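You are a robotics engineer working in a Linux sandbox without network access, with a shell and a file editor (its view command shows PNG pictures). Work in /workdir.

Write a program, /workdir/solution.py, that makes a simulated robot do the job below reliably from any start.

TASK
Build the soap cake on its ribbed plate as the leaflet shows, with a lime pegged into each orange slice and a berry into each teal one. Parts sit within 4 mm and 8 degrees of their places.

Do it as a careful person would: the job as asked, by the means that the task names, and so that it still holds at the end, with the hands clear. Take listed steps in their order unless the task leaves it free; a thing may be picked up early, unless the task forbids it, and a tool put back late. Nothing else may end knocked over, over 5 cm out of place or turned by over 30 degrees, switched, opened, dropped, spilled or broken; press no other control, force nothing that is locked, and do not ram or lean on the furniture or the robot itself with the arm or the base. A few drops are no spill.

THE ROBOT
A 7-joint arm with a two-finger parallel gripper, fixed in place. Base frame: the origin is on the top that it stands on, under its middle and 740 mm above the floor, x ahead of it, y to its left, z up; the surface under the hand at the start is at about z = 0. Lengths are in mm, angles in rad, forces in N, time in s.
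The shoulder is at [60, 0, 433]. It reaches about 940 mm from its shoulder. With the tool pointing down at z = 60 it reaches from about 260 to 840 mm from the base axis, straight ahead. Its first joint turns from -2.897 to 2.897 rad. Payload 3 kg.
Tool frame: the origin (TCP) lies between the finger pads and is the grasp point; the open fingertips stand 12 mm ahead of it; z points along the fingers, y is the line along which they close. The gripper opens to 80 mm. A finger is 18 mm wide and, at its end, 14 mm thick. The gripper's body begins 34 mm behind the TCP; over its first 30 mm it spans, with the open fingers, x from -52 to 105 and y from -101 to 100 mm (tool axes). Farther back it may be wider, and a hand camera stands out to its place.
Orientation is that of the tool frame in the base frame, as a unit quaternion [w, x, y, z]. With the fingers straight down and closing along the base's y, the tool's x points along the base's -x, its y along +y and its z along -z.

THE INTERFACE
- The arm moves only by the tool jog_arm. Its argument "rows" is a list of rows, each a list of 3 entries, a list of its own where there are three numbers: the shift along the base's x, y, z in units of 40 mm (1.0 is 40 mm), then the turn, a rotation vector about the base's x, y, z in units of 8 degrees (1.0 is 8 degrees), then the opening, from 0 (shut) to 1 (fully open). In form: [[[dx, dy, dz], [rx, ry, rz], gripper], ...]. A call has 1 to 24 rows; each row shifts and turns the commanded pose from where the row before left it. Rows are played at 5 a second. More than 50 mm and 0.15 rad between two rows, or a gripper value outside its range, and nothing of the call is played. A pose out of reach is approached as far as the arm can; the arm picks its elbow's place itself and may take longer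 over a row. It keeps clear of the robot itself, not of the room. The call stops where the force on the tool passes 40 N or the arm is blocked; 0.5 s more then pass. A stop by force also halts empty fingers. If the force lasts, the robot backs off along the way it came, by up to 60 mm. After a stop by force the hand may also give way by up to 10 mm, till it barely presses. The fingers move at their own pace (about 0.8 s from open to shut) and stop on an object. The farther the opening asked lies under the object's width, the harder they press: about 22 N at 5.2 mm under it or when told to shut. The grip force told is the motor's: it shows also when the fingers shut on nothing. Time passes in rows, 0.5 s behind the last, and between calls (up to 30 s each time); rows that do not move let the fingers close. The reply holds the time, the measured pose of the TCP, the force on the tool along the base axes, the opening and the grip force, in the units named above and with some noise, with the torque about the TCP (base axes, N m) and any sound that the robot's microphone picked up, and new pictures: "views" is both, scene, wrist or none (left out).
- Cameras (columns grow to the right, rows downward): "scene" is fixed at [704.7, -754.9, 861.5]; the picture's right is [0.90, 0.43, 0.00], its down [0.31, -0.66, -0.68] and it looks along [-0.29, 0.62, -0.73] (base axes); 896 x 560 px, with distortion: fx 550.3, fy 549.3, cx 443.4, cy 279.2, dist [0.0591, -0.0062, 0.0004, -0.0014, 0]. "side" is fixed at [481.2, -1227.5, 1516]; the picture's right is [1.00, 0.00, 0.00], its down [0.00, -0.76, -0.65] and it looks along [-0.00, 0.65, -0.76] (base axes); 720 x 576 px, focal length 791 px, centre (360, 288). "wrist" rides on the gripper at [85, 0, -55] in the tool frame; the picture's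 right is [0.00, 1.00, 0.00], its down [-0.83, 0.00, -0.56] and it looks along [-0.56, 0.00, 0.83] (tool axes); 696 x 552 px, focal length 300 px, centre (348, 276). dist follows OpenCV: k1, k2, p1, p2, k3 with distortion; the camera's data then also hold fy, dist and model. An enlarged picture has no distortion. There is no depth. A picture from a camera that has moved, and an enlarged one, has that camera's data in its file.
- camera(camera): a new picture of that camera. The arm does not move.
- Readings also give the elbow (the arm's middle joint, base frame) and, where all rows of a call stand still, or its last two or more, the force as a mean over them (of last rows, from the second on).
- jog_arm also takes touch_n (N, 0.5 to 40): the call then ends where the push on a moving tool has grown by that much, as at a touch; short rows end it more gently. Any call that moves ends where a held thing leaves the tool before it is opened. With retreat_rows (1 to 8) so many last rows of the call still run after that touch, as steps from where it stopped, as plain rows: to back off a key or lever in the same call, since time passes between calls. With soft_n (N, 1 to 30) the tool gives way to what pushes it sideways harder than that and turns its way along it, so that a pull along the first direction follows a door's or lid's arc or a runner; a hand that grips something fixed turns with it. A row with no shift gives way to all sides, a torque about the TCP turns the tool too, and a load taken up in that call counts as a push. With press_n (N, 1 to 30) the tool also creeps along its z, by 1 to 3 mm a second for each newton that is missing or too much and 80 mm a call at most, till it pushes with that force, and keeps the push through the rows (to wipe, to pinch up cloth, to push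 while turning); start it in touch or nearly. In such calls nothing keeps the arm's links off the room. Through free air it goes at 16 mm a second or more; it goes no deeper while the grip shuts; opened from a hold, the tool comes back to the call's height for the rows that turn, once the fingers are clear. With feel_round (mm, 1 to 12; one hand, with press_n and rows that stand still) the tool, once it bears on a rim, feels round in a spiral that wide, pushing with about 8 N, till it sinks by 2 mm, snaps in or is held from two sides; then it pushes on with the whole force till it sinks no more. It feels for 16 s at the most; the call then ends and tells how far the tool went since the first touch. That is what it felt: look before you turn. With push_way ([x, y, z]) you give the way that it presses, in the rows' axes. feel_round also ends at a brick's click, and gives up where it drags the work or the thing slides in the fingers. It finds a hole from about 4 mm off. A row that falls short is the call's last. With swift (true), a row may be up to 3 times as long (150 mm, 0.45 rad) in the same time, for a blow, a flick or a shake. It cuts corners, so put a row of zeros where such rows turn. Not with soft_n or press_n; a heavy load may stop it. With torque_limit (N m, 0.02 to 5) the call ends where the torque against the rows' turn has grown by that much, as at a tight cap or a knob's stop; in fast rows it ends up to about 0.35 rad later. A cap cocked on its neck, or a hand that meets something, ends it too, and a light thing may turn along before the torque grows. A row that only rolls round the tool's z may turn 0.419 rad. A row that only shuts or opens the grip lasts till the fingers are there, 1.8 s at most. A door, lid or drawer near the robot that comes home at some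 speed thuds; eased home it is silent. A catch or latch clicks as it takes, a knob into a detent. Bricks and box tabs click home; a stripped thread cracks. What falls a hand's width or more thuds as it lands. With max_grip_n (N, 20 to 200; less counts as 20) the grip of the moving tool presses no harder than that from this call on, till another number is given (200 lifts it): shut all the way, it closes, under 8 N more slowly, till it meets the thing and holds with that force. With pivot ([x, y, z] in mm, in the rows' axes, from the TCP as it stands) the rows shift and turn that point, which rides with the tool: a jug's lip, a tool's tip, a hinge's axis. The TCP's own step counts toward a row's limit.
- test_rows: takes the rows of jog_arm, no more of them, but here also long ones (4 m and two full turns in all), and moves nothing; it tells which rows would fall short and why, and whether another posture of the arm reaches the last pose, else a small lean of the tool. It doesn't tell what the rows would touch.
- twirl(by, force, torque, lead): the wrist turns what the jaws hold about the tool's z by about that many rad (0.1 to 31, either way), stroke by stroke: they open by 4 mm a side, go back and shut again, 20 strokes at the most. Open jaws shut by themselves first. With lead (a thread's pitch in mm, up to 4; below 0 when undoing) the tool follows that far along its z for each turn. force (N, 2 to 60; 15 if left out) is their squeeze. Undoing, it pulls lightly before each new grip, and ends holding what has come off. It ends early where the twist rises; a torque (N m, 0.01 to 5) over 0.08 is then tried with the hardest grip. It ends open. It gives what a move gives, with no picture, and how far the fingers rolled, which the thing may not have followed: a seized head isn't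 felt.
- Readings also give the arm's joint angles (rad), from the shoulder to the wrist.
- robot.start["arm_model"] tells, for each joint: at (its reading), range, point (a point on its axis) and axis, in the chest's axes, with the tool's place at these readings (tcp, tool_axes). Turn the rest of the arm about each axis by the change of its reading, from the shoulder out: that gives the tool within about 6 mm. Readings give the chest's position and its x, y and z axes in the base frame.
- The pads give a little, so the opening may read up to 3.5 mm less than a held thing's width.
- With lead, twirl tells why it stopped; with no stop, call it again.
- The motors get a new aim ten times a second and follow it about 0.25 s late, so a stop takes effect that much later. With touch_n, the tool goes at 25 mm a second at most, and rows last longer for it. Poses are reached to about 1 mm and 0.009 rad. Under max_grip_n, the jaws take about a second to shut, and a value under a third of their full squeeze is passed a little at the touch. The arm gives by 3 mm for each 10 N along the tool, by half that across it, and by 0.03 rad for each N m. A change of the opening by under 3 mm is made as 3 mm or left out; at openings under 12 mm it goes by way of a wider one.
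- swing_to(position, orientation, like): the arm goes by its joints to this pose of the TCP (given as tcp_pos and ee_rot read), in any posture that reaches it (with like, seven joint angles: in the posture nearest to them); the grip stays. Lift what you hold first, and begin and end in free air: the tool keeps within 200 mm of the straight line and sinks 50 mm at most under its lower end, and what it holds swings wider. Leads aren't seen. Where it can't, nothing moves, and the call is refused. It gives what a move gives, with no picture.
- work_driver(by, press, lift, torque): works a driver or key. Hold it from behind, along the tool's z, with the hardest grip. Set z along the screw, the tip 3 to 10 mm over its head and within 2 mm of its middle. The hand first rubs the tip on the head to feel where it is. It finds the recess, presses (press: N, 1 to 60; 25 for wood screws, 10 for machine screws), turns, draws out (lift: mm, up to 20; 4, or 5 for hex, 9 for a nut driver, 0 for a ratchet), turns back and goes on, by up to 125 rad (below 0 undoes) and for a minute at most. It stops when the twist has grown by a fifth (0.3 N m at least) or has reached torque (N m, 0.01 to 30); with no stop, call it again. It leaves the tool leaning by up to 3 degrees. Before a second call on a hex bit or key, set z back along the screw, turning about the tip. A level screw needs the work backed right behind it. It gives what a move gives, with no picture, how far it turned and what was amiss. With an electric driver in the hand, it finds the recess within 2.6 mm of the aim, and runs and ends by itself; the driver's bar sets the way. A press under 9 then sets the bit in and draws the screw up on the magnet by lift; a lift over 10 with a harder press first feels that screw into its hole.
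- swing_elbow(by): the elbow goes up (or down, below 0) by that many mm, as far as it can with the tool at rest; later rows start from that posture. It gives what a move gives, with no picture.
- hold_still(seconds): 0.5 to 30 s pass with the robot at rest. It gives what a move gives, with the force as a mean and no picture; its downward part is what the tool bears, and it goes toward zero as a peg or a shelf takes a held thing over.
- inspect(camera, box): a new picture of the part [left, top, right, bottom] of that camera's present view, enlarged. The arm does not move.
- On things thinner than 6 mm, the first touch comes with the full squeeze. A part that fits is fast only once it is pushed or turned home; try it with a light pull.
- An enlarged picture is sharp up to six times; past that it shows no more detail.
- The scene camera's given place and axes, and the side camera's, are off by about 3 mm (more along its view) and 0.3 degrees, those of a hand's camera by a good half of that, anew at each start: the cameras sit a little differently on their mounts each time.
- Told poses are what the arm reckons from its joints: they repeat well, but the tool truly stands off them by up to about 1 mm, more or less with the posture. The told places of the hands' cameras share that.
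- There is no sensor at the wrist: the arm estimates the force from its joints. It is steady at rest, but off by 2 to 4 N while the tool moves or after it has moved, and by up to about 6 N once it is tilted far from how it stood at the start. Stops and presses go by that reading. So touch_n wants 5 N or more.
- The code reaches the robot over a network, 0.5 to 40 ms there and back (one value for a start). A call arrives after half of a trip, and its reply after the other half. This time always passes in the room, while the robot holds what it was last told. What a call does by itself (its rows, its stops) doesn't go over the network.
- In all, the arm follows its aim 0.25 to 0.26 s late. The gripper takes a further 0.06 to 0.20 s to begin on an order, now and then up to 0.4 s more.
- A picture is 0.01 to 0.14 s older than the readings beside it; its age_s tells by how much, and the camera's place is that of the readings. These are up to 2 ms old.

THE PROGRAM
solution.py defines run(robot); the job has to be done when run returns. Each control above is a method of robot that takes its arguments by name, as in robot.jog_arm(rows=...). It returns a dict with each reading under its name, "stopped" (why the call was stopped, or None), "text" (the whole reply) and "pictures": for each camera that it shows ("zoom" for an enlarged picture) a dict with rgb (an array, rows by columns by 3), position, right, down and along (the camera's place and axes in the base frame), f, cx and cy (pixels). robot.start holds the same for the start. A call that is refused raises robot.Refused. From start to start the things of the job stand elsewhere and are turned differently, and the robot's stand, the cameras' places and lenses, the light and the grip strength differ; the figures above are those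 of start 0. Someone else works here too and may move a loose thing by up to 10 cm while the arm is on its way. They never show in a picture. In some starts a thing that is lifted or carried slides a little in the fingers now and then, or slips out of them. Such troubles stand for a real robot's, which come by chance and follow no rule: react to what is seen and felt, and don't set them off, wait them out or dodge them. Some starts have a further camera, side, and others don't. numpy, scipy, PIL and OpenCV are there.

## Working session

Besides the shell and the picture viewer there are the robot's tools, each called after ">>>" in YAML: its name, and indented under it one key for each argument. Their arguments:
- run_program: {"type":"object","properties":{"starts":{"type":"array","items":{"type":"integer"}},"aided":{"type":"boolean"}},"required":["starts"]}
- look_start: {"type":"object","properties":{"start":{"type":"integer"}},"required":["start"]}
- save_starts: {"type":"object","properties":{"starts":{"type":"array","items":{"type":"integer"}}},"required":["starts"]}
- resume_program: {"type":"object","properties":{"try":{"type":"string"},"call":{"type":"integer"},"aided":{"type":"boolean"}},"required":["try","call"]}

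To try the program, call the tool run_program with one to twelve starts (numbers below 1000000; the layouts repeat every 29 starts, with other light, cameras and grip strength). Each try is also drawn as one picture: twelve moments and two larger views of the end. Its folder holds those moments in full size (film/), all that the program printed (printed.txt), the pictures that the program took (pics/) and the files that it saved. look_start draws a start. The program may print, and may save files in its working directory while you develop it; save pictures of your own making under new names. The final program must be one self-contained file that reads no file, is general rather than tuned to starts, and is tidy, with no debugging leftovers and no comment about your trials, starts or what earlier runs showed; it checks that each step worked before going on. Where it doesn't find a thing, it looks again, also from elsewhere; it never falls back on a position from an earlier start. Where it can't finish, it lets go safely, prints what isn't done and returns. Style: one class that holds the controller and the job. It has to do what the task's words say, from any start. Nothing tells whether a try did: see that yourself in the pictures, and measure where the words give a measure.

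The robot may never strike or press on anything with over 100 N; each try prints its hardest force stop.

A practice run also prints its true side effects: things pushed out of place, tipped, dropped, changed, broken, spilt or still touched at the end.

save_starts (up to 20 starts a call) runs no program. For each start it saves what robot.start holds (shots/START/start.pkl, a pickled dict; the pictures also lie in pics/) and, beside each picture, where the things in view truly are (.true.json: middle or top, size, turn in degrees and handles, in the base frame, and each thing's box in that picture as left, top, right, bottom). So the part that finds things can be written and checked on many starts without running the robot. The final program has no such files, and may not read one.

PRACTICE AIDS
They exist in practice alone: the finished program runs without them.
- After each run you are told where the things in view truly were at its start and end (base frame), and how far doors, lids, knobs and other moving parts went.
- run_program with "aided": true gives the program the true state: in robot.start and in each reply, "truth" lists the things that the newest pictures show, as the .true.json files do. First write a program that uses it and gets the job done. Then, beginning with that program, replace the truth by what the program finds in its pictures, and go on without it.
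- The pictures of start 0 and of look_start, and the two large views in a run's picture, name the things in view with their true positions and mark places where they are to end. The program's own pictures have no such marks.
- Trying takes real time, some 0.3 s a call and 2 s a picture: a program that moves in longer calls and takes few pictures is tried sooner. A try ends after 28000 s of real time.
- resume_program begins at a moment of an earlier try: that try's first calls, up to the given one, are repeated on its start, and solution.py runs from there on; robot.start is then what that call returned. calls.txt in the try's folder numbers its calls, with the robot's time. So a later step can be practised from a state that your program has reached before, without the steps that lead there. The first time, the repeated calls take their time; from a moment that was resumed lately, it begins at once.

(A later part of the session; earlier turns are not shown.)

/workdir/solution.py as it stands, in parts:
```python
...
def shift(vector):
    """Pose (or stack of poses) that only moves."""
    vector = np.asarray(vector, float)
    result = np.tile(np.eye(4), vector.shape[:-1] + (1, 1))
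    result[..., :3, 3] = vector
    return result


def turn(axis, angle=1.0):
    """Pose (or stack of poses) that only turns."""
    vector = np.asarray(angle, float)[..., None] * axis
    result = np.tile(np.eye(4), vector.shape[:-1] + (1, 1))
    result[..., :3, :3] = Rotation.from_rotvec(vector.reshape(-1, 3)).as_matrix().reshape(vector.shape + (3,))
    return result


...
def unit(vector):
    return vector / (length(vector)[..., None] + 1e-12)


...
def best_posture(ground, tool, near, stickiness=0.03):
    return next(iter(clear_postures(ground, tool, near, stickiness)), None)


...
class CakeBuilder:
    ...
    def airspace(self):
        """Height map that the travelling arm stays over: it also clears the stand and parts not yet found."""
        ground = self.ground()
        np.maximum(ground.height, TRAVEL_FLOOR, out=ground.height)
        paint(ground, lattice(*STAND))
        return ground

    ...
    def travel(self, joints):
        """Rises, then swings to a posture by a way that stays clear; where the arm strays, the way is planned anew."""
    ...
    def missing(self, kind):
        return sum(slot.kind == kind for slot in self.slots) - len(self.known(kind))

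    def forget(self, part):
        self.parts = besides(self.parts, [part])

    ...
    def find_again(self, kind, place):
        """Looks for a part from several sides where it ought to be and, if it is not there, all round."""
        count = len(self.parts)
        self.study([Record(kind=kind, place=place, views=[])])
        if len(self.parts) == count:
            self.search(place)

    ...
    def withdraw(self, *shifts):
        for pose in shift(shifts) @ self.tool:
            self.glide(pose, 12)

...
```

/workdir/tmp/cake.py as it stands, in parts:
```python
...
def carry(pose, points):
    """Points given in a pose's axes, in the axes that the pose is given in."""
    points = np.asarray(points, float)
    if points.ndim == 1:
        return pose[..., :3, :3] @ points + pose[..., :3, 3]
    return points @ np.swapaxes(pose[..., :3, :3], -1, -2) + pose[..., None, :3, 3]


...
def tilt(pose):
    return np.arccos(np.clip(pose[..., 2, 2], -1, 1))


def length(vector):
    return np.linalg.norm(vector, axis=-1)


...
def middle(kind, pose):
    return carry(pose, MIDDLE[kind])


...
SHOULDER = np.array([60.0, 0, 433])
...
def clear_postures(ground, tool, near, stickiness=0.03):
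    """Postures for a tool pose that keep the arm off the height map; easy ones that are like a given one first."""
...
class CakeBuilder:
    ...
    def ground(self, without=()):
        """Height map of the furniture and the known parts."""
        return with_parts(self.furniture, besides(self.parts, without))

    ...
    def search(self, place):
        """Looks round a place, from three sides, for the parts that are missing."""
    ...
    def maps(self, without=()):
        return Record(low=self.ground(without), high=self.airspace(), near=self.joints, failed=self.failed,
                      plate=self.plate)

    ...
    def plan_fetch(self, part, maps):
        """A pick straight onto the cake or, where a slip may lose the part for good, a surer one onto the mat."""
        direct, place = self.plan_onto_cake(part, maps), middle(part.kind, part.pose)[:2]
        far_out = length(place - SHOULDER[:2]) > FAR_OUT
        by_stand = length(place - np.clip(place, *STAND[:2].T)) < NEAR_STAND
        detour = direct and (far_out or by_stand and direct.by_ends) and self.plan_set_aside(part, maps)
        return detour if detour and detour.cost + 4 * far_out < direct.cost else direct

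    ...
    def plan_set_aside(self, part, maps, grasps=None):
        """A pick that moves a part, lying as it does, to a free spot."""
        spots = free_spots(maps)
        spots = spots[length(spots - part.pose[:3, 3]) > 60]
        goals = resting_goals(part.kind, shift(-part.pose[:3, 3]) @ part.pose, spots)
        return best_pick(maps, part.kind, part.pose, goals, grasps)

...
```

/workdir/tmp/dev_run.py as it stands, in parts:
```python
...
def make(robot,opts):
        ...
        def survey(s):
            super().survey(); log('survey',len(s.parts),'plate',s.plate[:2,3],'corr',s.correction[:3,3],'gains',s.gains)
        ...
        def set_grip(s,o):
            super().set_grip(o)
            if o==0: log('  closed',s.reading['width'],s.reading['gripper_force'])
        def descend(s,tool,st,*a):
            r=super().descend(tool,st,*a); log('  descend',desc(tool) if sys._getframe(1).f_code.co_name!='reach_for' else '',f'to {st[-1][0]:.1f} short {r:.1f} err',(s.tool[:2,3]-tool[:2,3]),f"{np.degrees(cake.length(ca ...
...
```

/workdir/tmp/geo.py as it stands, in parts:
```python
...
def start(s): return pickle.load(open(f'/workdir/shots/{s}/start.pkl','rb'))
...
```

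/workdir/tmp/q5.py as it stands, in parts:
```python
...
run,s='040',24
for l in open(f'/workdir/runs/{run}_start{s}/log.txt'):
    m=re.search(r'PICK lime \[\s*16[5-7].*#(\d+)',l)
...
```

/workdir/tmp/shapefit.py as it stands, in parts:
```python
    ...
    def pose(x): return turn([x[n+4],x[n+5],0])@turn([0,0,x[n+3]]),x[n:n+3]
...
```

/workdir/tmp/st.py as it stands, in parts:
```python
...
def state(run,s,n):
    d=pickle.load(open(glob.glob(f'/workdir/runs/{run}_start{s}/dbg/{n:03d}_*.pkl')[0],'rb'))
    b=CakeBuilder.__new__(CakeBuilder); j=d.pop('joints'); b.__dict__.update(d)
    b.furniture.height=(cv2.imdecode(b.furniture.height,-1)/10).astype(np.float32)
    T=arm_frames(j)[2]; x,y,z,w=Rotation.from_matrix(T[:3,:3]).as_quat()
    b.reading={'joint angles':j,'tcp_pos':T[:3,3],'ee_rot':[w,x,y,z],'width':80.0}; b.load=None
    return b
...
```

```bash
cd /workdir && cat src/5_robot.py; cat tmp/dev_near.py | head -40; cat tmp/wrap_run.py
```

```text
# ---------------------------------------------------------------- the controller

class CakeBuilder:
    """Drives the arm and does the job. A RuntimeError is a setback: the step is given up and planned anew."""

    def __init__(self, robot):
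        self.robot, self.reading = robot, robot.start
        self.command = 80.0
        self.gains, self.correction = 1.0, np.eye(4)
        self.mount = np.linalg.inv(self.tool) @ make_view(robot.start["pictures"]["wrist"]).told
        self.plate = self.mat = self.leaflet = self.furniture = self.load = None
        self.parts, self.slots, self.failed = [], [], []
        self.searches, self.unsure = 0, False

    # ------------------------------------------------------------ moving

    @property
    def tool(self):
        w, x, y, z = self.reading["ee_rot"]
        return frame(*Rotation.from_quat([x, y, z, w]).as_matrix().T, self.reading["tcp_pos"])

    @property
    def joints(self):
        return np.array(self.reading["joint angles"])

    def rest(self, seconds=0.5):
        self.reading = self.robot.hold_still(seconds=seconds)

        self.command = float(np.clip(opening, 0, 80))
        self.reading = self.robot.jog_arm(rows=[[[0, 0, 0], [0, 0, 0], self.command / 80]], max_grip_n=GRIP_FORCE)

    def rows_to(self, goal, step):
        move, twist = goal[:3, 3] - self.tool[:3, 3], turn_between(self.tool, goal)
        count = int(np.ceil(max(length(move) / step, length(twist) / 0.1, 1)))
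        return [[(move / count / 40).tolist(), (twist / count / (8 * DEG)).tolist(), self.command / 80]] * count

    def glide(self, goal, step=30.0, **guard):
        """Moves straight to a pose by so many mm a row. False if the move was stopped on the way."""
        rows = self.rows_to(goal, step)
        for first in range(0, len(rows), 24):
            self.reading = self.robot.jog_arm(rows=rows[first:first + 24], **guard)
            if self.reading["stopped"]:
                return False
        return True

    def swing(self, joints, splits=3):
        """Goes to a near posture by the joints; a stretch that is refused is halved, and at last taken straight.

        False if the arm was stopped or has strayed from its way.
        """
        tool = arm_frames(joints)[2]
        x, y, z, w = Rotation.from_matrix(tool[:3, :3]).as_quat()
        try:
            self.reading = self.robot.swing_to(position=tool[:3, 3].tolist(), orientation=[w, x, y, z],
                                               like=joints.tolist())
        except self.robot.Refused:
            if splits:
                return self.swing((self.joints + joints) / 2, splits - 1) and self.swing(joints, splits - 1)
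            self.glide(tool, 12)
        return not self.reading["stopped"] and np.abs(self.joints - joints).max() < 0.2

    def load_lost(self):
        return "left the tool" in (self.reading["stopped"] or "")

    def ground(self, without=()):
        """Height map of the furniture and the known parts."""
        return with_parts(self.furniture, besides(self.parts, without))

    def airspace(self):
        """Height map that the travelling arm stays over: it also clears the stand and parts not yet found."""
        ground = self.ground()
        np.maximum(ground.height, TRAVEL_FLOOR, out=ground.height)
        paint(ground, lattice(*STAND))
        return ground

    def carried_points(self):
        return hand_points(self.reading["width"], carry(self.load.hold, CORNERS[self.load.kind]) if self.load else [])

    def rise(self, airspace, points):
        """Lifts the hand clear of everything on the table: plumb or, where the arm cannot do that, aslant."""
        away = unit((self.tool[:3, 3] - SHOULDER) * [1, 1, 0])
        for slant, bearing in np.r_[[(0, 0)], lattice((0.3, 0.7, 1.5), (0, 0.8, -0.8, np.pi)), [(0, 0)] * 2]:
            lift = TRAVEL_GAP - headroom(airspace, carry(self.tool, points), TRAVEL_MARGIN)
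            if lift < 3:
                return
            move = min(lift, 300) * (Z + slant * carry(turn(Z, bearing), away))
            tools = shift(np.linspace(0, 1, 30)[:, None] ** 2 * move) @ self.tool
            room = headroom(self.ground(), carry(tools, points), 2) if slant else [0]
            if min(room) >= min(room[0], FINGER_GAP) and not self.glide(tools[-1]) and self.load:
                raise RuntimeError(self.reading["stopped"])
        if lift > TRAVEL_GAP:
            raise RuntimeError("the hand cannot rise")

    def follow(self, way):
        """Swings through postures in short stretches, till the arm strays. From a bump it backs off and up."""
        for first, last in zip([self.joints] + way, way):
            count = int(np.ceil(max((np.abs(last - first) / LONGEST_SWING).max(), 0.1)))
            for joints in np.linspace(first, last, count + 1)[1:]:
                start = self.joints
                on_course, reason = self.swing(joints), self.reading["stopped"]
                if reason and not self.load_lost() and self.swing(start):
                    self.withdraw(Z * HOVER)
                if reason:
                    raise RuntimeError(reason)
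                if not on_course:
                    return

    def travel(self, joints):
        """Rises, then swings to a posture by a way that stays clear; where the arm strays, the way is planned anew."""
        airspace, points, goal = self.airspace(), self.carried_points(), arm_frames(joints)[2]
        for _ in range(4):
            self.rise(airspace, points)
            way = clear_way(airspace, self.joints, joints, points)
            if way is None:
                break
            self.follow(way)
            if length((self.tool - goal)[:3, 3]) < 10 and length(turn_between(self.tool, goal)) < 0.1:
                return
        raise RuntimeError("no clear way for the arm")

    # ------------------------------------------------------------ looking

    def view_of(self, reply, name):
        view = make_view(reply["pictures"][name], self.gains)
        view.camera, view.tool = view.told @ self.correction, view.told @ np.linalg.inv(self.mount)
        view.opening = self.reading["width"]
        return view

    def look(self):
        return self.view_of(self.robot.camera(camera="wrist"), "wrist")

    def zoom(self, place, half):
        """An enlarged view of so many mm round a place, or None if the place is out of the picture."""
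        wrist = self.robot.start["pictures"]["wrist"]
        size = np.array(wrist["rgb"].shape[1::-1])
        local = carry(np.linalg.inv(self.tool @ self.mount @ self.correction), place)
        pixel = local[:2] / max(local[2], 1) * wrist["f"] + [wrist["cx"], wrist["cy"]]
        if (pixel < 12).any() or (pixel > size - 12).any():
            return None
        reach = np.clip(wrist["f"] * half * length(local) / local[2] ** 2 / size[1], 1 / 12, 1 / 2) * size
        pixel = np.clip(pixel, reach, size - reach)
        box = np.r_[pixel - reach, pixel + reach].astype(int).tolist()
        return self.view_of(self.robot.inspect(camera="wrist", box=box), "zoom")

    def tour(self, target, count, distance, elevations=(45, 60, 75), spread=0.7):
        """Brings the camera to rest at up to count places round a target, spread apart, yielding at each."""
        ground, sight = self.airspace(), self.ground()
        azimuth, elevation, lean = lattice(steps(16), np.array(elevations) * DEG, (-0.3, 0, 0.3)).T
        cameras = (shift(target) @ turn(Z, azimuth) @ turn(Y, np.pi / 2 - elevation) @ shift(Z * distance)
                   @ turn(Y, -lean) @ turn(X, np.pi) @ turn(Z, np.pi / 2))
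        tools, ways = cameras @ np.linalg.inv(self.mount), unit(cameras[:, :3, 3] - target)
        costs = 0.5 * (np.pi - tilt(tools)) + 0.3 * np.abs(lean)
        costs += [0 if in_sight(sight, target, eye) else 3 for eye in cameras[:, :3, 3]]
        costs[headroom(ground, carry(tools, self.carried_points()[::3]), TRAVEL_MARGIN) < 2 * TRAVEL_GAP] = np.inf
        apart, failures = np.full(len(tools), spread), 0
        while count and failures < 4:
            turning = np.arccos(np.clip(((tools[:, :3, :3] * self.tool[:3, :3]).sum((1, 2)) - 1) / 2, -1, 1))
            total = costs - 3 * apart + 0.1 * turning + length(tools[:, :3, 3] - self.tool[:3, 3]) / 2000
            best = total.argmin()
            if not np.isfinite(total[best]):
                return
            costs[best], joints = np.inf, best_posture(ground, tools[best], self.joints)
            if joints is None or awkwardness(joints) > 2.5:
                continue
            try:
                self.travel(joints)
            except RuntimeError:
                failures += 1
                continue
            self.rest()
            yield
            apart, count = np.minimum(apart, np.arccos(np.clip(ways @ ways[best], -1, 1))), count - 1

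    # ------------------------------------------------------------ surveying the table

    def locate_plate(self):
        """The plate's rough place, from the fixed cameras and the hand's, which looks round if need be."""
        views = [make_view(picture) for picture in self.robot.start["pictures"].values()]
        self.furniture = blank_ground((0, 0), LEAFLET_TOP)
        centre = find_plate(views)
        for bearing in (0, 1, -1, 2, -2):
            if centre is None:
                for _ in self.tour(carry(turn(Z, bearing), 420 * X), 1, 480, (80,)):
                    centre = find_plate(views + [self.look()])
        if centre is None:
            raise RuntimeError("the plate is not to be seen")
        return centre

    def survey(self):
        """Finds the furniture, calibrates the hand camera on the plate and lays out the cake's places."""
        centre = self.locate_plate()
        wide, close = [], []
        for _ in self.tour(centre + Z * RIB_TOP, 4, 460, (68, 75), 0.6):
            wide.append(self.look())
            close.append(self.zoom(centre + Z * RIB_TOP, 130))
        centre = find_plate(wide) if len(wide) > 1 else None
        if centre is None:
            raise RuntimeError("the hand camera does not find the plate")
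        self.gains = 205 / plate_colour(close, centre)
        for view in wide + close:
            view.image = np.minimum(view.image * self.gains, 255).astype(np.uint8)
        self.correction, centre = calibrate(close, centre)
        self.map_furniture(wide, centre)
        close += [self.zoom(centre + Z * RIB_TOP, 110) for _ in self.tour(centre + Z * RIB_TOP, 3, 230, (55, 70), 1.1)]
        self.correction, centre = calibrate(close, centre)
        self.map_furniture(wide, centre)
        heading = rib_heading(close, centre)
        along_mat = np.arctan2(self.mat[1, 0], self.mat[0, 0])
        self.plate = shift(centre) @ turn(Z, heading + np.pi / 4 * np.round((along_mat - heading) / (np.pi / 4)))
        self.slots = cake_slots(self.plate)
        self.study(self.new_spots(wide, 0))

    def map_furniture(self, views, centre):
        """Puts the mat, the board, the plate, the leaflet and the wall behind it on the height map."""
        for view in views:
            view.camera = view.told @ self.correction
        dark = top_view(views, [-brightness(view) for view in views], centre, 560, 2, MAT_TOP)
        self.mat = find_rectangle(dark, MAT_SIZE, centre, 72)
        wood = top_view(views, [colour_mask(view, "wood") for view in views], centre, 560, 2, BOARD_TOP)
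        on_mat = (np.abs(carry(np.linalg.inv(self.mat), wood.plane)[..., :2]) < np.array(MAT_SIZE) / 2).all(-1)
        thickest = cv2.GaussianBlur(wood.value * on_mat, (0, 0), 25).argmax()
        board = find_rectangle(wood, BOARD_SIZE, wood.plane.reshape(-1, 3)[thickest] * [1, 1, 0], 48)
        self.leaflet, sheet = leaflet_pieces(views)
        self.furniture = blank_ground(centre, 0)
        for piece in sheet + [carry(self.mat, slab(MAT_SIZE, MAT_TOP)), carry(board, slab(BOARD_SIZE, BOARD_TOP))]:
            paint(self.furniture, piece)
        paint(self.furniture, centre + SHAPES["plate"][0])

    def known(self, kind):
        return [part for part in self.parts if part.kind == kind]

    def missing(self, kind):
        return sum(slot.kind == kind for slot in self.slots) - len(self.known(kind))

    def forget(self, part):
        self.parts = besides(self.parts, [part])

    def new_spots(self, views, spare):
        """Patches of the missing parts' colours that no known part accounts for."""
        spots = []
        for kind in filter(self.missing, RECIPE):
            places = find_spots([blanked(view, self.known(kind)) for view in views], kind, self.plate[:3, 3])
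            places = [place for place in places if length(place - SHOULDER) < 1000 and self.leaflet @ [*place, 1] > 4]
            spots += [Record(kind=kind, place=place, views=[]) for place in places[:self.missing(kind) + spare]]
        return spots

    def study(self, spots):
        """Takes enlarged views of spots from several sides and adds the parts recognised there."""
        pending = list(spots)
        while pending:
            first = min(pending, key=lambda spot: sum(min(length(spot.place - s.place), 250) for s in pending))
            sight = self.ground()
            for _ in self.tour(first.place, 3, 300):
                eye = (self.tool @ self.mount)[:3, 3]
                for spot in pending:
                    if spot is first or worth_a_view(spot, eye, sight):
                        view = self.zoom(spot.place, REACH[spot.kind] + 25)
                        if view and not behind_hand(view, spot.place + skin([(-15, 15)] * 3, 15)).any():
                            spot.views.append(view)
            pending = [spot for spot in pending if spot is not first and not well_seen(spot)]
        for spot in spots:
            if len(spot.views) > 1 and self.missing(spot.kind):
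                views = [blanked(view, self.known(spot.kind)) for view in spot.views]
                pose, support = recognise(views, spot.kind, spot.place)
                if support > 0.45:
                    self.parts.append(Record(kind=spot.kind, pose=pose))

    def search(self, place):
        """Looks round a place, from three sides, for the parts that are missing."""
        views = []
        for elevations in (((62, 76), (48, 62), (70, 85))[self.searches % 3], (35, 45)):
            views += [self.look() for _ in self.tour(place * [1, 1, 0] + 25 * Z, 3 - len(views), 400, elevations, 0.6)]
        self.searches += 1
        if len(views) > 1:
            self.study(self.new_spots(views, min(1 + self.searches // 3, 5)))

    def find_again(self, kind, place):
        """Looks for a part from several sides where it ought to be and, if it is not there, all round."""
        count = len(self.parts)
        self.study([Record(kind=kind, place=place, views=[])])
        if len(self.parts) == count:
            self.search(place)

"""probe: survey, then only set aside the toppings near the stand"""
import sys; sys.path.insert(0,'/workdir/tmp')
import dev_run
def near(b,cake): return [p for p in b.parts if p.kind=='lime' and cake.middle(p.kind,p.pose)[0]<200 and -110<cake.middle(p.kind,p.pose)[1]<100]
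def prepare(b,cake,log):
    def attempts(due):
        for p in near(b,cake):
            yield b.plan_set_aside,p
            yield from ((b.plan_set_aside,o) for o in b.in_the_way(p))
            yield b.plan_rescue,p
    b.attempts=attempts; b.cake=cake
    orig=cake.CakeBuilder.next_pick
    def next_pick(s):
        for planner,part in attempts([]):
            plan=planner(part,s.maps([part]))
            if plan: return part,plan
        due=near(s,cake); s.failed,s.parts=[],cake.besides(s.parts,due); s.study([cake.Record(kind='lime',place=cake.middle('lime',p.pose),views=[]) for p in due]); raise RuntimeError('no grasp')
    cake.CakeBuilder.next_pick=next_pick
def run(robot):
    dev_run.run(robot,prepare=prepare,limit=1200,until=lambda s:s.slots and s.searches+(not s.missing('lime')) and not s.load and not near(s,s.cake))
import sys; sys.path.insert(0,'/workdir/tmp')
from dev_run import run
```

```bash
cd /workdir && cat src/3_plan.py; for r in 047_start235 047_start236 051_start258; do echo $r; grep "rec \|PICK\|###" runs/$r/log.txt | tail -7 | cut -c1-150; done
```

```text
def blank_ground(centre, level):
    """A flat height map, a cell to the mm."""
    return Record(origin=np.round(centre[:2]) - 750, height=np.full((1500, 1500), level, np.float32), grown={})


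def with_parts(ground, parts):
    """A copy of a height map with these parts on it."""
    ground = Record(origin=ground.origin, height=ground.height.copy(), grown={})
    for part in parts:
        for piece in SHAPES[part.kind]:
            paint(ground, carry(part.pose, piece))
    return ground


def slab(size, top):
    return lattice((-size[0] / 2, size[0] / 2), (-size[1] / 2, size[1] / 2), (0, top))


def leaflet_pieces(views):
    """The leaflet's plane (positive in front), and pieces that wrap it and bar the wall behind it."""
    points = find_leaflet(views)
    if len(points) < 25:
        raise RuntimeError("the leaflet is not to be seen")
    centre = points.mean(0)
    normal = np.linalg.svd(points - centre, full_matrices=False)[2][2]
    normal = normal * np.sign(normal[2])
    across, front = unit(np.cross(Z, normal)), unit(normal * [1, 1, 0])
    slope = normal[2] / (normal @ front)
    foot = frame(front, across, Z, centre * [1, 1, 0] + front * slope * centre[2])
    low, high = np.percentile((points - centre) @ across, (0.5, 99.5))
    offsets, contrast = np.arange(high - LEAFLET_HALF + 15, low + LEAFLET_HALF - 15), 0
    for view in views:
        for side in (1, -1):
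            edge = lattice([0], offsets + side * LEAFLET_HALF, np.arange(20, 220, 5))
            edge[:, 0] = -slope * edge[:, 2]
            inner, outer = (project(view, carry(foot, edge + Y * side * step))[0] for step in (-4, 4))
            pixels = np.array([inner, outer])
            shown = (in_picture(view, pixels) * sample(uncovered(view), pixels)).min(0)
            contrast -= (np.clip(np.diff(sample(brightness(view), pixels), axis=0)[0], -0.2, 0.2) * shown)
    foot = foot @ shift(Y * offsets[contrast.reshape(len(offsets), -1).sum(1).argmax()] if len(offsets) else 0 * Y)
    back = -slope * LEAFLET_TOP
    sheet = [[x, y, z] for x, z in ((3, 0), (back + 3, LEAFLET_TOP), (back - 30, LEAFLET_TOP), (back - 30, 0))
             for y in (-LEAFLET_HALF - 6, LEAFLET_HALF + 6)]
    wall = lattice((back - 260, back - 48), (-900, 900), (0, 900))
    return np.r_[normal, -normal @ centre], [carry(foot, sheet), carry(foot, wall)]


def in_sight(ground, place, eye):
    """Whether nothing but the thing at a place stands between it and an eye."""
    ray = place + np.arange(45, 250, 3)[:, None] * unit(eye - place)
    return min(headroom(ground, ray, 1), body_room(ray)) > 8


def worth_a_view(spot, eye, ground):
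    way = unit(eye - spot.place)
    return (length(eye - spot.place) < 480 and way[2] > 0.5 and len(spot.views) < 4
            and in_sight(ground, spot.place, eye)
            and all(way @ unit(view.camera[:3, 3] - spot.place) < np.cos(14 * DEG) for view in spot.views))


def well_seen(spot):
    ways = np.array([unit(view.camera[:3, 3] - spot.place) for view in spot.views])
    return len(ways) > 2 and (ways @ ways.T).min() < np.cos(30 * DEG)


# ---------------------------------------------------------------- planning

GRIP_FORCE = 25
LEAFLET_HALF, LEAFLET_TOP = 210, 275
TRAVEL_FLOOR, TRAVEL_GAP, TRAVEL_MARGIN = 75.0, 14.0, 12
LONGEST_SWING = (1, 1, 1, 1, 1.3, 1.3, 2)
FINGER_GAP, HOVER, TABLE_DROP, PEG_DROP = 1.0, 48.0, 3.0, 9.0
# By how much a part may lean when it is let go: lying on the mat, and with its peg in a hole.
TABLE_GIVE, PEG_GIVE = 21 * DEG, 15 * DEG
# The cake keeps the hand from what lies this near to its middle.
CAKE_SHADOW = 170
# What slips out of the fingers this far from the shoulder, or this near to the stand, may end out of reach.
FAR_OUT, NEAR_STAND = 700, 60
# The slants at which the hand may come down, each for the last stretch and for the way over it; plumb first.
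SLANTS, LAST_STRETCH = ((0, 0), (0, 0.25), (0, 0.6), (0, 1.2), (0.85, 0.85)), 6
# The pads barely reach a lime's ends, so for these the fingers sink this much more and may graze the ground.
END_BITE = 1.8
TOUCH_FORCE, EMPTY_WIDTH = 8, 4
MOST_IDLE_STEPS, MOST_DELIVERIES = 36, 3
# Offsets at which a part is tried in its seat: slices and the core, then toppings.
NUDGES = ([(0, 0), (0.8, 1), (0.8, -1), (-1, 0), (2, 0), (-0.6, 1.8), (-0.6, -1.8), (1.6, 2.3), (1.6, -2.3), (0.5, 0)],
          [(0, 0), (2, 0), (-2, 0), (0, 2), (0, -2), (4, 0), (-4, 0)])


def cake_slots(plate):
    """The eighteen places of the cake; a topping's place is the hole of its base."""
    slots = [Record(kind=SLICES[index % 2], base=None,
                    pose=plate @ turn(Z, angle) @ shift([SLICE_RADIUS, 0, PLATE_FLOOR]))
             for index, angle in enumerate(steps(8))]
    slots.append(Record(kind="core", base=None, pose=plate @ shift(Z * PLATE_FLOOR)))
    topping = {"orange": "lime", "teal": "berry", "core": "cream"}
    return slots + [Record(kind=topping[base.kind], base=base,
                           pose=base.pose @ shift(HOLES[base.kind] - Z * PEG_LENGTH) @ turn(Z, np.pi / 2))
                    for base in slots]


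def clear_postures(ground, tool, near, stickiness=0.03):
    """Postures for a tool pose that keep the arm off the height map; easy ones that are like a given one first."""
    options = postures(tool)
    if not len(options):
        return options
    order = np.argsort(awkwardness(options) + stickiness * ((options - near) ** 2).sum(1))
    options = options[order[np.unique((np.linspace(0, 1, 30) ** 1.5 * (len(order) - 1)).astype(int))]]
    return options[(headroom(ground, arm_points(options), TRAVEL_MARGIN) > 8) & (arm_body_room(options) > 0)]


def best_posture(ground, tool, near, stickiness=0.03):
    return next(iter(clear_postures(ground, tool, near, stickiness)), None)


def way_is_clear(ground, way, points):
    """Whether swings through postures keep hand, load and arm over the height map; the ends may be a little tight."""
    joints = np.concatenate([np.linspace(a, b, int(np.abs(b - a).max() / 0.03) + 7) for a, b in zip(way, way[1:])])
    points, arm = carry(arm_frames(joints)[2], points), arm_points(joints)
    room = np.min([headroom(ground, points, TRAVEL_MARGIN), headroom(ground, arm, TRAVEL_MARGIN) + 10,
                   body_room(points) - BODY_GAP, arm_body_room(joints)], 0)
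    return (room > np.minimum(np.clip(room[-1] - 2, -2, 4), room[0] - 2 + 0.5 * np.arange(len(room)))).all()


def clear_way(ground, start, goal, points):
    """A list of postures that leads clear from one to another, straight or by way of others; or None."""
    def raised(joints, z):
        tool = arm_frames(joints)[2]
        lifted = best_posture(ground, shift(Z * max(z - tool[2, 3], 0)) @ tool, joints, 3.0)
        return joints if lifted is None else lifted

    def homed(joints):
        place = arm_frames(joints)[2][:3, 3] - SHOULDER
        return np.array([np.arctan2(place[1], place[0]), -0.2, 0, 2.4, 0, 0.94, joints[6]])

    def candidates():
        yield [goal]
        for z in (200, 300, 400):
            ends = [raised(start, z), raised(goal, z)]
            yield from ([ends[0], goal], [ends[1], goal], ends + [goal])
        yield [raised(start, 300), homed(start), homed(goal), raised(goal, 300), goal]
        chance = np.random.default_rng(0)
        for spread in np.linspace(0.1, 0.5, 200):
            shares = np.sort(chance.random((chance.integers(1, 3), 1)), 0)
            bends = start + shares * (goal - start) + chance.normal(0, spread, (len(shares), 7))
            yield [*np.clip(bends, LIMITS[:, 0] + 0.1, LIMITS[:, 1] - 0.1), goal]

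    return next((way for way in candidates() if way_is_clear(ground, [start] + way, points)), None)


047_start235
   315   rec orange [860.4 400.4  19.8] t0 h20 sup 0.79 n3 #38
   315 ### Setback: no grasp for any orange part.
   327   rec orange [860.4 400.6  19.8] t0 h20 sup 0.78 n3 #40
   327 ### Setback: no grasp for any orange part.
   338   rec orange [860.2 400.7  19.8] t0 h20 sup 0.78 n3 #42
   338 ### Setback: no grasp for any orange part.
   338 ### The cake is complete.
047_start236
   600   rec core [929.1 159.4  27.5] t90 h118 sup 0.98 n3 #77
   600 ### Setback: no grasp for any core part.
   612   rec core [929.1 159.3  27.5] t90 h64 sup 1.00 n3 #79
   612 ### Setback: no grasp for any core part.
   622   rec core [929.  159.5  27.6] t90 h97 sup 1.00 n3 #81
   622 ### Setback: no grasp for any core part.
   622 ### The cake is complete.
051_start258
   569   rec teal [764.8 540.8  20.4] t0 h38 sup 0.80 n3 #74
   569 ### Setback: no grasp for any teal part.
   583   rec teal [765.  540.8  20.3] t0 h38 sup 0.76 n3 #76
   583 ### Setback: no grasp for any teal part.
   594   rec teal [765.  540.9  20.2] t0 h38 sup 0.89 n3 #78
   594 ### Setback: no grasp for any teal part.
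   594 ### The cake is complete.
```

```bash
cd /workdir && cat > tmp/far2.py <<'E'
import sys,re,glob; sys.path.insert(0,'tmp')
from st import *
def report(run,s):
    for l in open(f'runs/{run}_start{s}/log.txt'):
        m=re.search(r'PICK (orange|teal) \[ *(\S+) +(\S+) +(\S+) *\].*#(\d+) call',l)
        if m and np.hypot(float(m[2])-60,float(m[3]))>820:
            b=state(run,s,int(m[5])); p=min(b.parts,key=lambda p:length(middle(p.kind,p.pose)[:2]-[float(m[2]),float(m[3])]))
            pl=b.plan_fetch(p,b.maps([p])) or b.plan_set_aside(p,b.maps([p]))
            t=pl.tool; span=carry(t,-207*Z)-SHOULDER; ax=span@t[:3,2]; st=np.hypot(ax,np.sqrt(span@span-ax*ax)-88)
            q=clear_postures(b.ground([p]),t,b.joints)[0]
            print(s,l[7:100].strip(),f'| now cost {pl.cost:.1f} w{pl.width:.0f} stretch {st:.1f} q4 {q[3]:.2f} lean {180-np.degrees(tilt(t)):.0f}')
            for c in ((20.7,29.5),(20.7,-29.5),(-26.4,10),(-26.4,-10)):
                e=carry(pl.hold,[(*c,z) for z in (39.8,34,28)])
                if abs(e[0,1])>pl.width/2-2: print('     corner',c,e[:,::2].round(1).tolist())
for a in (('051',255),('051',258),('051',263),('051',264),('052',269),('051',260),('051',254),('051',262)): report(*a)
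E
python tmp/far2.py
```

```text
255 PICK orange [812.6 395.9  27.4] t0 h12 cost 6.5 w54/80 [818. 390.  47.] lean 37 cam 37 sl 0 | now cost 6.5 w54 stretch 712.4 q4 0.75 lean 37
     corner (20.7, 29.5) [[23.6, 17.5], [20.1, 22.1], [16.4, 26.9]]
     corner (20.7, -29.5) [[5.7, 3.8], [2.2, 8.4], [-1.5, 13.1]]
     corner (-26.4, 10) [[-16.8, -13.5], [-20.4, -8.9], [-24.0, -4.2]]
258 PICK teal [721.6 504.6  20.5] t0 h38 cost 11.8 w59/80 [736. 516.  45.] lean 41 cam 41 sl 0  - | now cost 4.6 w54 stretch 706.8 q4 0.82 lean 38
     corner (20.7, 29.5) [[5.3, -1.0], [1.8, 3.6], [-1.8, 8.4]]
     corner (20.7, -29.5) [[23.2, 12.7], [19.7, 17.3], [16.0, 22.1]]
     corner (-26.4, -10) [[-17.2, -18.3], [-20.7, -13.7], [-24.4, -8.9]]
263 PICK orange [884.7 211.6  28.8] t0 h28 cost 10.9 w61/80 [874. 220.  52.] lean 34 cam 34 sl 0 | now cost 10.9 w61 stretch 713.3 q4 0.71 lean 34
     corner (20.7, 29.5) [[3.4, 6.3], [0.2, 11.1], [-3.2, 16.1]]
     corner (-26.4, -10) [[0.3, 4.2], [-3.0, 9.0], [-6.3, 14.0]]
263 PICK teal [777.  401.8  23.7] t16 h-76 cost 6.1 w53/79 [779. 405.  46.] lean 27 cam 27 sl 6 | now cost 6.1 w53 stretch 701.4 q4 0.90 lean 27
     corner (-26.4, 10) [[8.5, 10.6], [4.7, 15.0], [0.7, 19.5]]
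     corner (-26.4, -10) [[-6.5, -2.6], [-10.3, 1.8], [-14.3, 6.3]]
264 PICK orange [877.1 202.9  28.8] t0 h20 cost 5.7 w54/68 [881. 211.  50.] lean 34 cam 34 sl 0 | now cost 5.7 w54 stretch 710.8 q4 0.77 lean 34
     corner (20.7, 29.5) [[2.9, 3.6], [-0.3, 8.4], [-3.6, 13.4]]
     corner (20.7, -29.5) [[21.7, 16.1], [18.5, 20.9], [15.1, 25.9]]
     corner (-26.4, -10) [[-20.7, -12.2], [-23.9, -7.4], [-27.3, -2.4]]
269 PICK orange [835.5 332.4  24. ] t11 h9 cost 6.5 w54/80 [843. 328.  42.] lean 34 cam 34 sl 2 | now cost 6.5 w54 stretch 712.5 q4 0.74 lean 34
     corner (20.7, 29.5) [[22.2, 20.2], [18.1, 24.3], [13.8, 28.5]]
     corner (20.7, -29.5) [[6.2, 4.2], [2.1, 8.3], [-2.1, 12.6]]
     corner (-26.4, 10) [[-13.9, -15.9], [-18.0, -11.8], [-22.2, -7.5]]
260 PICK orange [870.6 257.6  28.7] t0 h124 cost 13.5 w61/69 [873. 262.  49.] lean 45 cam 45 sl - | now cost 13.5 w61 stretch 714.0 q4 0.68 lean 45
     corner (20.7, -29.5) [[3.5, 4.3], [-0.6, 8.4], [-4.8, 12.7]]
     corner (-26.4, 10) [[6.2, 7.0], [2.1, 11.1], [-2.2, 15.4]]
254 PICK orange [879.7 239.6  28.6] t0 h152 cost 5.7 w54/68 [868. 249.  51.] lean 34 cam 34 sl -0 | now cost 5.7 w54 stretch 709.8 q4 0.79 lean 34
     corner (20.7, 29.5) [[-15.8, -7.9], [-19.0, -3.1], [-22.3, 1.9]]
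     corner (20.7, -29.5) [[3.0, 4.6], [-0.3, 9.4], [-3.6, 14.4]]
     corner (-26.4, 10) [[26.6, 20.4], [23.4, 25.2], [20.0, 30.2]]
262 PICK orange [840.3 332.3  25.4] t17 h155 cost 7.6 w54/80 [828. 344.  40.] lean 42 cam 39 sl 1 | now cost 7.6 w54 stretch 713.0 q4 0.70 lean 42
     corner (20.7, 29.5) [[-4.2, -15.2], [-8.8, -11.7], [-13.6, -8.0]]
     corner (20.7, -29.5) [[9.5, 2.7], [4.9, 6.2], [0.1, 9.8]]
     corner (-26.4, 10) [[26.8, 25.2], [22.2, 28.7], [17.4, 32.4]]
262 PICK orange [867.5 211.7  29. ] t0 h43 cost 3.9 w54/80 [869. 221.  45.] lean 38 cam 38 sl 0 | now cost 3.9 w54 stretch 700.0 q4 0.93 lean 38
     corner (20.7, 29.5) [[5.3, -1.0], [1.8, 3.6], [-1.8, 8.4]]
     corner (20.7, -29.5) [[23.2, 12.7], [19.7, 17.3], [16.0, 22.1]]
     corner (-26.4, -10) [[-17.2, -18.3], [-20.7, -13.7], [-24.4, -8.9]]
```

```bash
cd /workdir && cat > tmp/dev_drag.py <<'E'
"""probe: press the shut fingers on a far slice and pull"""
import sys; sys.path.insert(0,'/workdir/tmp')
import dev_run,numpy as np,traceback
def run(robot):
    b,c,log,SET=dev_run.make(robot,{})
    X,Y,Z,DEG=c.X,c.Y,c.Z,c.DEG
    try:
        b.survey()
        if any(b.missing(k) for k in c.SLICES): b.search(c.carry(b.mat,(280,0,0)) if c.length(c.carry(b.mat,(280,0,0)))>600 else c.carry(b.mat,(-280,0,0)))
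        for k,(press,dist) in enumerate(((4,25),(8,25),(14,25))):
            p=max((p for p in b.parts if p.kind in c.SLICES),key=lambda p:c.length(p.pose[:2,3]-[60,0]))
            print('at',c.middle(p.kind,p.pose).round(1),'tilt',np.degrees(c.tilt(p.pose)).round(),'mat',c.carry(np.linalg.inv(b.mat),c.middle(p.kind,p.pose)).round())
            away=c.unit((p.pose[:3,3]-c.SHOULDER)*[1,1,0]); az=np.arctan2(away[1],away[0]); done=False
            for inset in (20,16,12,9,7,5,3):
                for lean in (35,40,30):
                    spot=c.carry(p.pose,(-26.4+inset,0,40))
                    tool=c.shift(spot)@c.turn(Z,az)@c.turn(Y,np.pi-lean*DEG)
                    for flip in (np.pi,):
                        t=tool@c.shift((-9,0,-12))@c.turn(Z,flip)
                        lows=c.clear_postures(b.ground([p]),c.shift(-3*Z)@t,b.joints)
                        if len(lows) and not done: done=(t,lows[0],inset,lean)
            if not done: print('no reach'); break
            t,q,inset,lean=done; print('inset',inset,'lean',lean,'q4',q[3].round(2),'cam up',t[2,0].round(2))
            b.set_grip(0); b.travel(c.best_posture(b.airspace(),c.shift(Z*70)@t,q,3.0))
            short=b.descend(t,((20,5),(6,3),(-5,1.5))); print('short',round(short,1),b.reading['force'],(b.reading['stopped'] or '')[:80])
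            rows=[[list(-away*dist/12/40),[0,0,0],0]]*12
            b.reading=b.robot.jog_arm(rows=rows,press_n=press,push_way=[0,0,-1]); print('after',(b.tool[:3,3]-t[:3,3]).round(1),b.reading['force'],b.reading['stopped'])
            b.withdraw(Z*48); b.set_grip(80); b.forget(p); b.find_again(p.kind,c.middle(p.kind,p.pose)-away*dist/2)
        p=max((p for p in b.parts if p.kind in c.SLICES),key=lambda p:c.length(p.pose[:2,3]-[60,0]))
        print('at',c.middle(p.kind,p.pose).round(1),'tilt',np.degrees(c.tilt(p.pose)).round())
    except Exception: print(traceback.format_exc()[-600:])
E
printf "import sys; sys.path.insert(0,'/workdir/tmp')\nfrom dev_drag import run\n" > solution.py; sed -n 305,311p runs/053_start284/calls.txt; grep -n camera runs/051_start258/calls.txt | tail -3; grep -n "def make_view" -A14 src/2_vision.py; grep -n "resume\|start" tmp/dev_*.py | head
```

```text
305 350.8 s swing_to
306 353.5 s swing_to
307 356.2 s swing_to
308 357.2 s hold_still
309 357.2 s camera
310 360.4 s swing_to
311 361.4 s hold_still
352:352 416.0 s camera
356:356 423.4 s camera
359:359 425.9 s camera
3:def make_view(picture, gains=1.0):
4-    rgb = np.ascontiguousarray(picture["rgb"])
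5-    focal, cx, cy = picture["f"], picture["cx"], picture["cy"]
6-    if np.any(picture.get("dist", 0)):
7-        lens = np.array([[focal, 0, cx], [0, picture.get("fy", focal), cy], [0, 0, 1]])
8-        rgb = cv2.undistort(rgb, lens, np.array(picture["dist"], float), None,
9-                            np.array([[focal, 0, cx], [0, focal, cy], [0, 0, 1]]))
10-    image = np.minimum(cv2.GaussianBlur((rgb * gains).astype(np.float32), (0, 0), 0.7), 255)
11-    told = frame(picture["right"], picture["down"], picture["along"], picture["position"])
12-    return Record(image=np.round(image).astype(np.uint8), told=told, camera=told, focal=focal,
13-                  centre=np.array([cx, cy]), tool=None, opening=None, masks={}, outlines={})
14-
15-
16-def project(view, points):
17-    """Pixels and depths of points."""
tmp/dev_probe.py:7:    rng=np.random.default_rng(int(abs(hash(robot.start['pictures']['wrist']['rgb'].tobytes()))%2**31)); out=[]; t0=time.time()
tmp/dev_probe2.py:7:    rng=np.random.default_rng(int(abs(hash(robot.start['pictures']['wrist']['rgb'].tobytes()))%2**31)); out=[]; t0=time.time()
tmp/dev_probe3.py:7:    lime=min((t for t in robot.start['truth'] if 'soap' in t['name']),key=lambda t:t['centre'][0])
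tmp/dev_probe3.py:8:    s=24 if robot.start['tcp_pos'][1]>-1e9 and abs(robot.start['tcp_pos'][0]-pickle.load(open('/workdir/shots/24/start.pkl','rb'))['tcp_pos'][0])<1 else 2
tmp/dev_probe4.py:8:    v=make_view(robot.start['pictures']['scene']); eye=v.told[:3,3]; out=[]
tmp/dev_run.py:68:            if n in('start','Refused'): return a
tmp/dev_stroke.py:6:    r=robot.camera(camera='wrist'); robot.start['pictures']=r['pictures']; b.mount=np.linalg.inv(b.tool)@make_view(r['pictures']['wrist']).told
tmp/dev_tip.py:5:    s=int(re.search(r'start(\d+)',os.getcwd())[1]); mode=s%4
tmp/dev_watch.py:5:    robot.start["pictures"]=robot.camera(camera="wrist")["pictures"]; b=CakeBuilder(robot); out=[]
```

```bash
cd /workdir && python - <<'E'
s=open('tmp/dev_drag.py').read()
s=s.replace("    b,c,log,SET=dev_run.make(robot,{})","    robot.start['pictures']={**robot.camera(camera='wrist')['pictures'],**robot.camera(camera='scene')['pictures']}\n    b,c,log,SET=dev_run.make(robot,{})")
open('tmp/dev_drag.py','w').write(s)
E
```

```text
(no output)
```

>>> resume_program:
  try: "053_start284"
  call: 308

```text
start 284: the program ran to its end; ended at 540 s after 183 calls; force stops 0; side effects: none; picture: runs/054_start284/film.png
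truly, at the start (base frame, mm): lemongrass soap slice middle [450.0, 277.0, 23.0], turned -140.0 degrees; pegged soap lime middle [235.0, 8.0, 25.0], turned -123.0 degrees; mint soap slice middle [375.0, 205.0, 23.0], turned -116.0 degrees; soap berry middle [228.0, 101.0, 9.0], turned 43.0 degrees; lemongrass soap slice middle [767.0, 216.0, 29.0], turned 135.0 degrees; pegged soap lime middle [236.0, -76.0, 25.0], turned -127.0 degrees; mint soap slice middle [592.0, 400.0, 26.0], turned 27.0 degrees; soap berry middle [641.0, -19.0, 26.0], turned -124.0 degrees; lemongrass soap slice middle [812.0, 397.0, 29.0], turned 12.0 degrees; pegged soap lime middle [532.0, -59.0, 25.0], turned -129.0 degrees; mint soap slice middle [703.0, 152.0, 29.0], turned 135.0 degrees; soap berry middle [322.0, -92.0, 30.0], turned -135.0 degrees; lemongrass soap slice middle [676.0, 254.0, 29.0], turned -97.0 degrees; pegged soap lime middle [440.0, 28.0, 16.0], turned 134.0 degrees; mint soap slice middle [823.0, 165.0, 29.0], turned 123.0 degrees; soap berry middle [488.0, -163.0, 26.0], turned 110.0 degrees
truly, at the end (base frame, mm): lemongrass soap slice middle [541.0, 82.0, 45.0], turned -45.0 degrees; pegged soap lime middle [235.0, 8.0, 25.0], turned -123.0 degrees; mint soap slice middle [375.0, 205.0, 23.0], turned -116.0 degrees; soap berry middle [228.0, 101.0, 9.0], turned 43.0 degrees; lemongrass soap slice middle [461.0, 161.0, 45.0], turned 134.0 degrees; pegged soap lime middle [236.0, -76.0, 25.0], turned -127.0 degrees; mint soap slice middle [592.0, 400.0, 26.0], turned 27.0 degrees; soap berry middle [641.0, -19.0, 26.0], turned -124.0 degrees; lemongrass soap slice middle [865.0, 415.0, 27.0], turned 108.0 degrees; pegged soap lime middle [532.0, -59.0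, 25.0], turned -129.0 degrees; mint soap slice middle [703.0, 152.0, 29.0], turned 135.0 degrees; soap berry middle [322.0, -92.0, 30.0], turned -135.0 degrees; lemongrass soap slice middle [461.0, 81.0, 45.0], turned -135.0 degrees; pegged soap lime middle [578.0, 292.0, 16.0], turned -164.0 degrees; mint soap slice middle [823.0, 165.0, 29.0], turned 123.0 degrees; soap berry middle [488.0, -163.0, 26.0], turned 110.0 degrees
at [864.8 415.7  26.3] tilt 90.0 mat [466.   6.  26.]
no reach
at [864.8 415.7  26.3] tilt 90.0
```

```bash
cd /workdir && grep "PICK\|###\|SEARCH" runs/047_start235/log.txt | cut -c1-170 | head -14; grep camera runs/047_start235/calls.txt | tail -4
```

```text
   122 PICK orange [464.1 287.7  23.7] t15 h52 cost 0.3 w53/79 [463. 288.  31.] lean 6 cam -3 sl 6  -> [426. 127.  25.] t0 l11 2s #19 call 134
   169 PICK orange [789.4 369.8  27.4] t14 h12 cost 3.7 w54/80 [800. 368.  42.] lean 31 cam 31 sl 2  -> [505. 127.  25.] t0 l45 0s #24 call 160
   194 SEARCH [786. 366.   8.] {'orange': 1}
   238 ### Setback: the fingers missed the orange part.
   238 PICK orange [877.8 203.   28.4] t0 h20 cost 5.7 w54/80 [883. 211.  44.] lean 34 cam 34 sl -0  -> [426.  47.  25.] t0 l34 1s #27 call 208
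   273 PICK orange [602.9 182.6  29. ] t0 h135 cost 0.2 w53/67 [603. 183.  37.] lean 0 cam -0 sl -0  -> [505. 127.  25.] t0 l0 1s #32 call 235
   315 ### Setback: no grasp for any orange part.
   327 ### Setback: no grasp for any orange part.
   338 ### Setback: no grasp for any orange part.
   338 ### The cake is complete.
19 25.2 s camera
179 196.4 s camera
184 205.5 s camera
187 209.6 s camera
```

>>> resume_program:
  try: "047_start235"
  call: 178

```text
start 235: the program ran to its end; ended at 307 s after 136 calls; force stops 0; side effects: none; picture: runs/055_start235/film.png
truly, at the start (base frame, mm): lemongrass soap slice middle [464.0, 287.0, 24.0], turned 52.0 degrees; pegged soap lime middle [531.0, 220.0, 25.0], turned 87.0 degrees; mint soap slice middle [594.0, 410.0, 25.0], turned -39.0 degrees; soap berry middle [237.0, 117.0, 9.0], turned -137.0 degrees; lemongrass soap slice middle [877.0, 203.0, 29.0], turned 20.0 degrees; pegged soap lime middle [318.0, 139.0, 16.0], turned 81.0 degrees; mint soap slice middle [695.0, 433.0, 29.0], turned 164.0 degrees; soap berry middle [366.0, -48.0, 30.0], turned -135.0 degrees; lemongrass soap slice middle [789.0, 369.0, 27.0], turned 13.0 degrees; pegged soap lime middle [474.0, -168.0, 25.0], turned 173.0 degrees; mint soap slice middle [710.0, 85.0, 29.0], turned 133.0 degrees; soap berry middle [346.0, -267.0, 26.0], turned -51.0 degrees; lemongrass soap slice middle [603.0, 182.0, 29.0], turned 135.0 degrees; pegged soap lime middle [509.0, -98.0, 25.0], turned -7.0 degrees; mint soap slice middle [667.0, 246.0, 29.0], turned 135.0 degrees; soap berry middle [587.0, -7.0, 26.0], turned 108.0 degrees
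truly, at the end (base frame, mm): lemongrass soap slice middle [426.0, 125.0, 45.0], turned 135.0 degrees; pegged soap lime middle [531.0, 220.0, 25.0], turned 87.0 degrees; mint soap slice middle [594.0, 410.0, 25.0], turned -39.0 degrees; soap berry middle [237.0, 117.0, 9.0], turned -137.0 degrees; lemongrass soap slice middle [877.0, 203.0, 29.0], turned 20.0 degrees; pegged soap lime middle [318.0, 139.0, 16.0], turned 81.0 degrees; mint soap slice middle [695.0, 433.0, 29.0], turned 164.0 degrees; soap berry middle [366.0, -48.0, 30.0], turned -135.0 degrees; lemongrass soap slice middle [860.0, 399.0, 20.0], turned 20.0 degrees; pegged soap lime middle [474.0, -168.0, 25.0], turned 173.0 degrees; mint soap slice middle [710.0, 85.0, 29.0], turned 133.0 degrees; soap berry middle [346.0, -267.0, 26.0], turned -51.0 degrees; lemongrass soap slice middle [603.0, 182.0, 29.0], turned 135.0 degrees; pegged soap lime middle [509.0, -98.0, 25.0], turned -7.0 degrees; mint soap slice middle [667.0, 246.0, 29.0], turned 135.0 degrees; soap berry middle [587.0, -7.0, 26.0], turned 108.0 degrees
at [860.4 400.8  19.6] tilt 0.0 mat [501.   0.  20.]
no reach
at [860.4 400.8  19.6] tilt 0.0
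```

```bash
cd /workdir && cat > tmp/slips.py <<'E'
import glob,re,numpy as np
for f in sorted(glob.glob('/workdir/runs/0[3-9]*_start*/log.txt')):
    L=open(f).read().split('\n'); last=None
    for i,l in enumerate(L):
        m=re.search(r'PICK (\w+) \[ *(\S+) +(\S+) +(\S+) *\] t(\d+) h(\S+) cost (\S+) w(\S+)',l)
        if m: last=(m,i)
        if 'slipped out' in l and last and last[0][1]!='lime':
            m,j=last; seg=L[j:i]; st=[re.sub(r'.*stopped (\w+) stopped( in row \d+)?.*',r'\1\2',k) for k in seg if 'left the tool' in k]
            n=sum('fit check_load' in k for k in seg)
            r=[re.search(r'rec \w+ \[ *(\S+) +(\S+) +(\S+) *\] t(\d+)',k) for k in seg if f'rec {m[1]}' in k]
            p=np.array([float(m[2]),float(m[3])]); q=np.array([float(r[0][1]),float(r[0][2])]) if r else p*np.nan
            print(f.split('/')[3],m[1],f'r{np.hypot(p[0]-60,p[1]):.0f} w{m[8]} checks {n}',st,f'moved {np.linalg.norm(q-p):.0f} to r{np.hypot(q[0]-60,q[1]):.0f}',r and 't'+r[0][4])
E
python tmp/slips.py | cut -c1-130
```

```text
031_start192 teal r654 w53/59 checks 0 ['jog_arm in row 4'] moved 4 to r656 t0
034_start195 core r840 w54/80 checks 0 ['jog_arm in row 7'] moved 2 to r840 t0
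034_start195 core r840 w54/80 checks 0 ['jog_arm in row 5'] moved 3 to r838 t0
034_start198 orange r413 w53/79 checks 0 [] moved 24 to r419 t0
034_start198 orange r383 w54/80 checks 0 ['jog_arm in row 6'] moved 8 to r383 t0
034_start198 teal r452 w53/79 checks 1 ['   662   stopped swing_to the held thing left the tool; the commanded pose is now the mea
034_start199 orange r831 w54/80 checks 0 ['jog_arm in row 7'] moved 34 to r798 t0
034_start199 teal r607 w53/79 checks 0 ['jog_arm in row 6'] moved 11 to r613 t0
044_start206 orange r572 w53/67 checks 0 ['jog_arm in row 7'] moved 1 to r573 t0
044_start211 teal r564 w53/79 checks 0 ['jog_arm in row 5'] moved 13 to r576 t0
045_start218 teal r655 w53/79 checks 0 ['jog_arm in row 5'] moved 8 to r647 t0
045_start222 orange r838 w54/80 checks 1 ['   203   stopped swing_to the held thing left the tool; the commanded pose is now the m
045_start222 orange r538 w53/79 checks 0 ['jog_arm in row 4'] moved 0 to r538 t0
045_start225 teal r649 w53/79 checks 0 ['jog_arm in row 7'] moved 27 to r648 t0
045_start225 teal r648 w53/61 checks 0 ['jog_arm in row 6'] moved 9 to r639 t0
045_start227 orange r414 w53/79 checks 0 ['jog_arm in row 5'] moved 6 to r408 t0
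045_start227 orange r517 w54/80 checks 0 ['jog_arm in row 5'] moved 0 to r517 t0
045_start227 teal r565 w53/79 checks 0 ['jog_arm in row 6'] moved 12 to r553 t0
046_start218 orange r407 w40/66 checks 2 ['jog_arm in row 1'] moved 27 to r391 t90
047_start229 core r862 w54/80 checks 0 ['jog_arm in row 4'] moved 4 to r864 t13
047_start236 core r858 w54/80 checks 0 ['jog_arm in row 7'] moved nan to rnan []
051_start258 teal r791 w59/80 checks 0 ['jog_arm in row 7'] moved 42 to r832 t0
051_start258 teal r832 w59/80 checks 0 ['jog_arm in row 1'] moved 56 to r888 t0
052_start266 teal r687 w53/79 checks 0 ['jog_arm in row 4'] moved 1 to r687 t0
052_start271 orange r551 w53/79 checks 0 ['jog_arm in row 7'] moved 8 to r557 t0
052_start271 orange r557 w53/79 checks 0 ['jog_arm in row 4'] moved 2 to r558 t0
```

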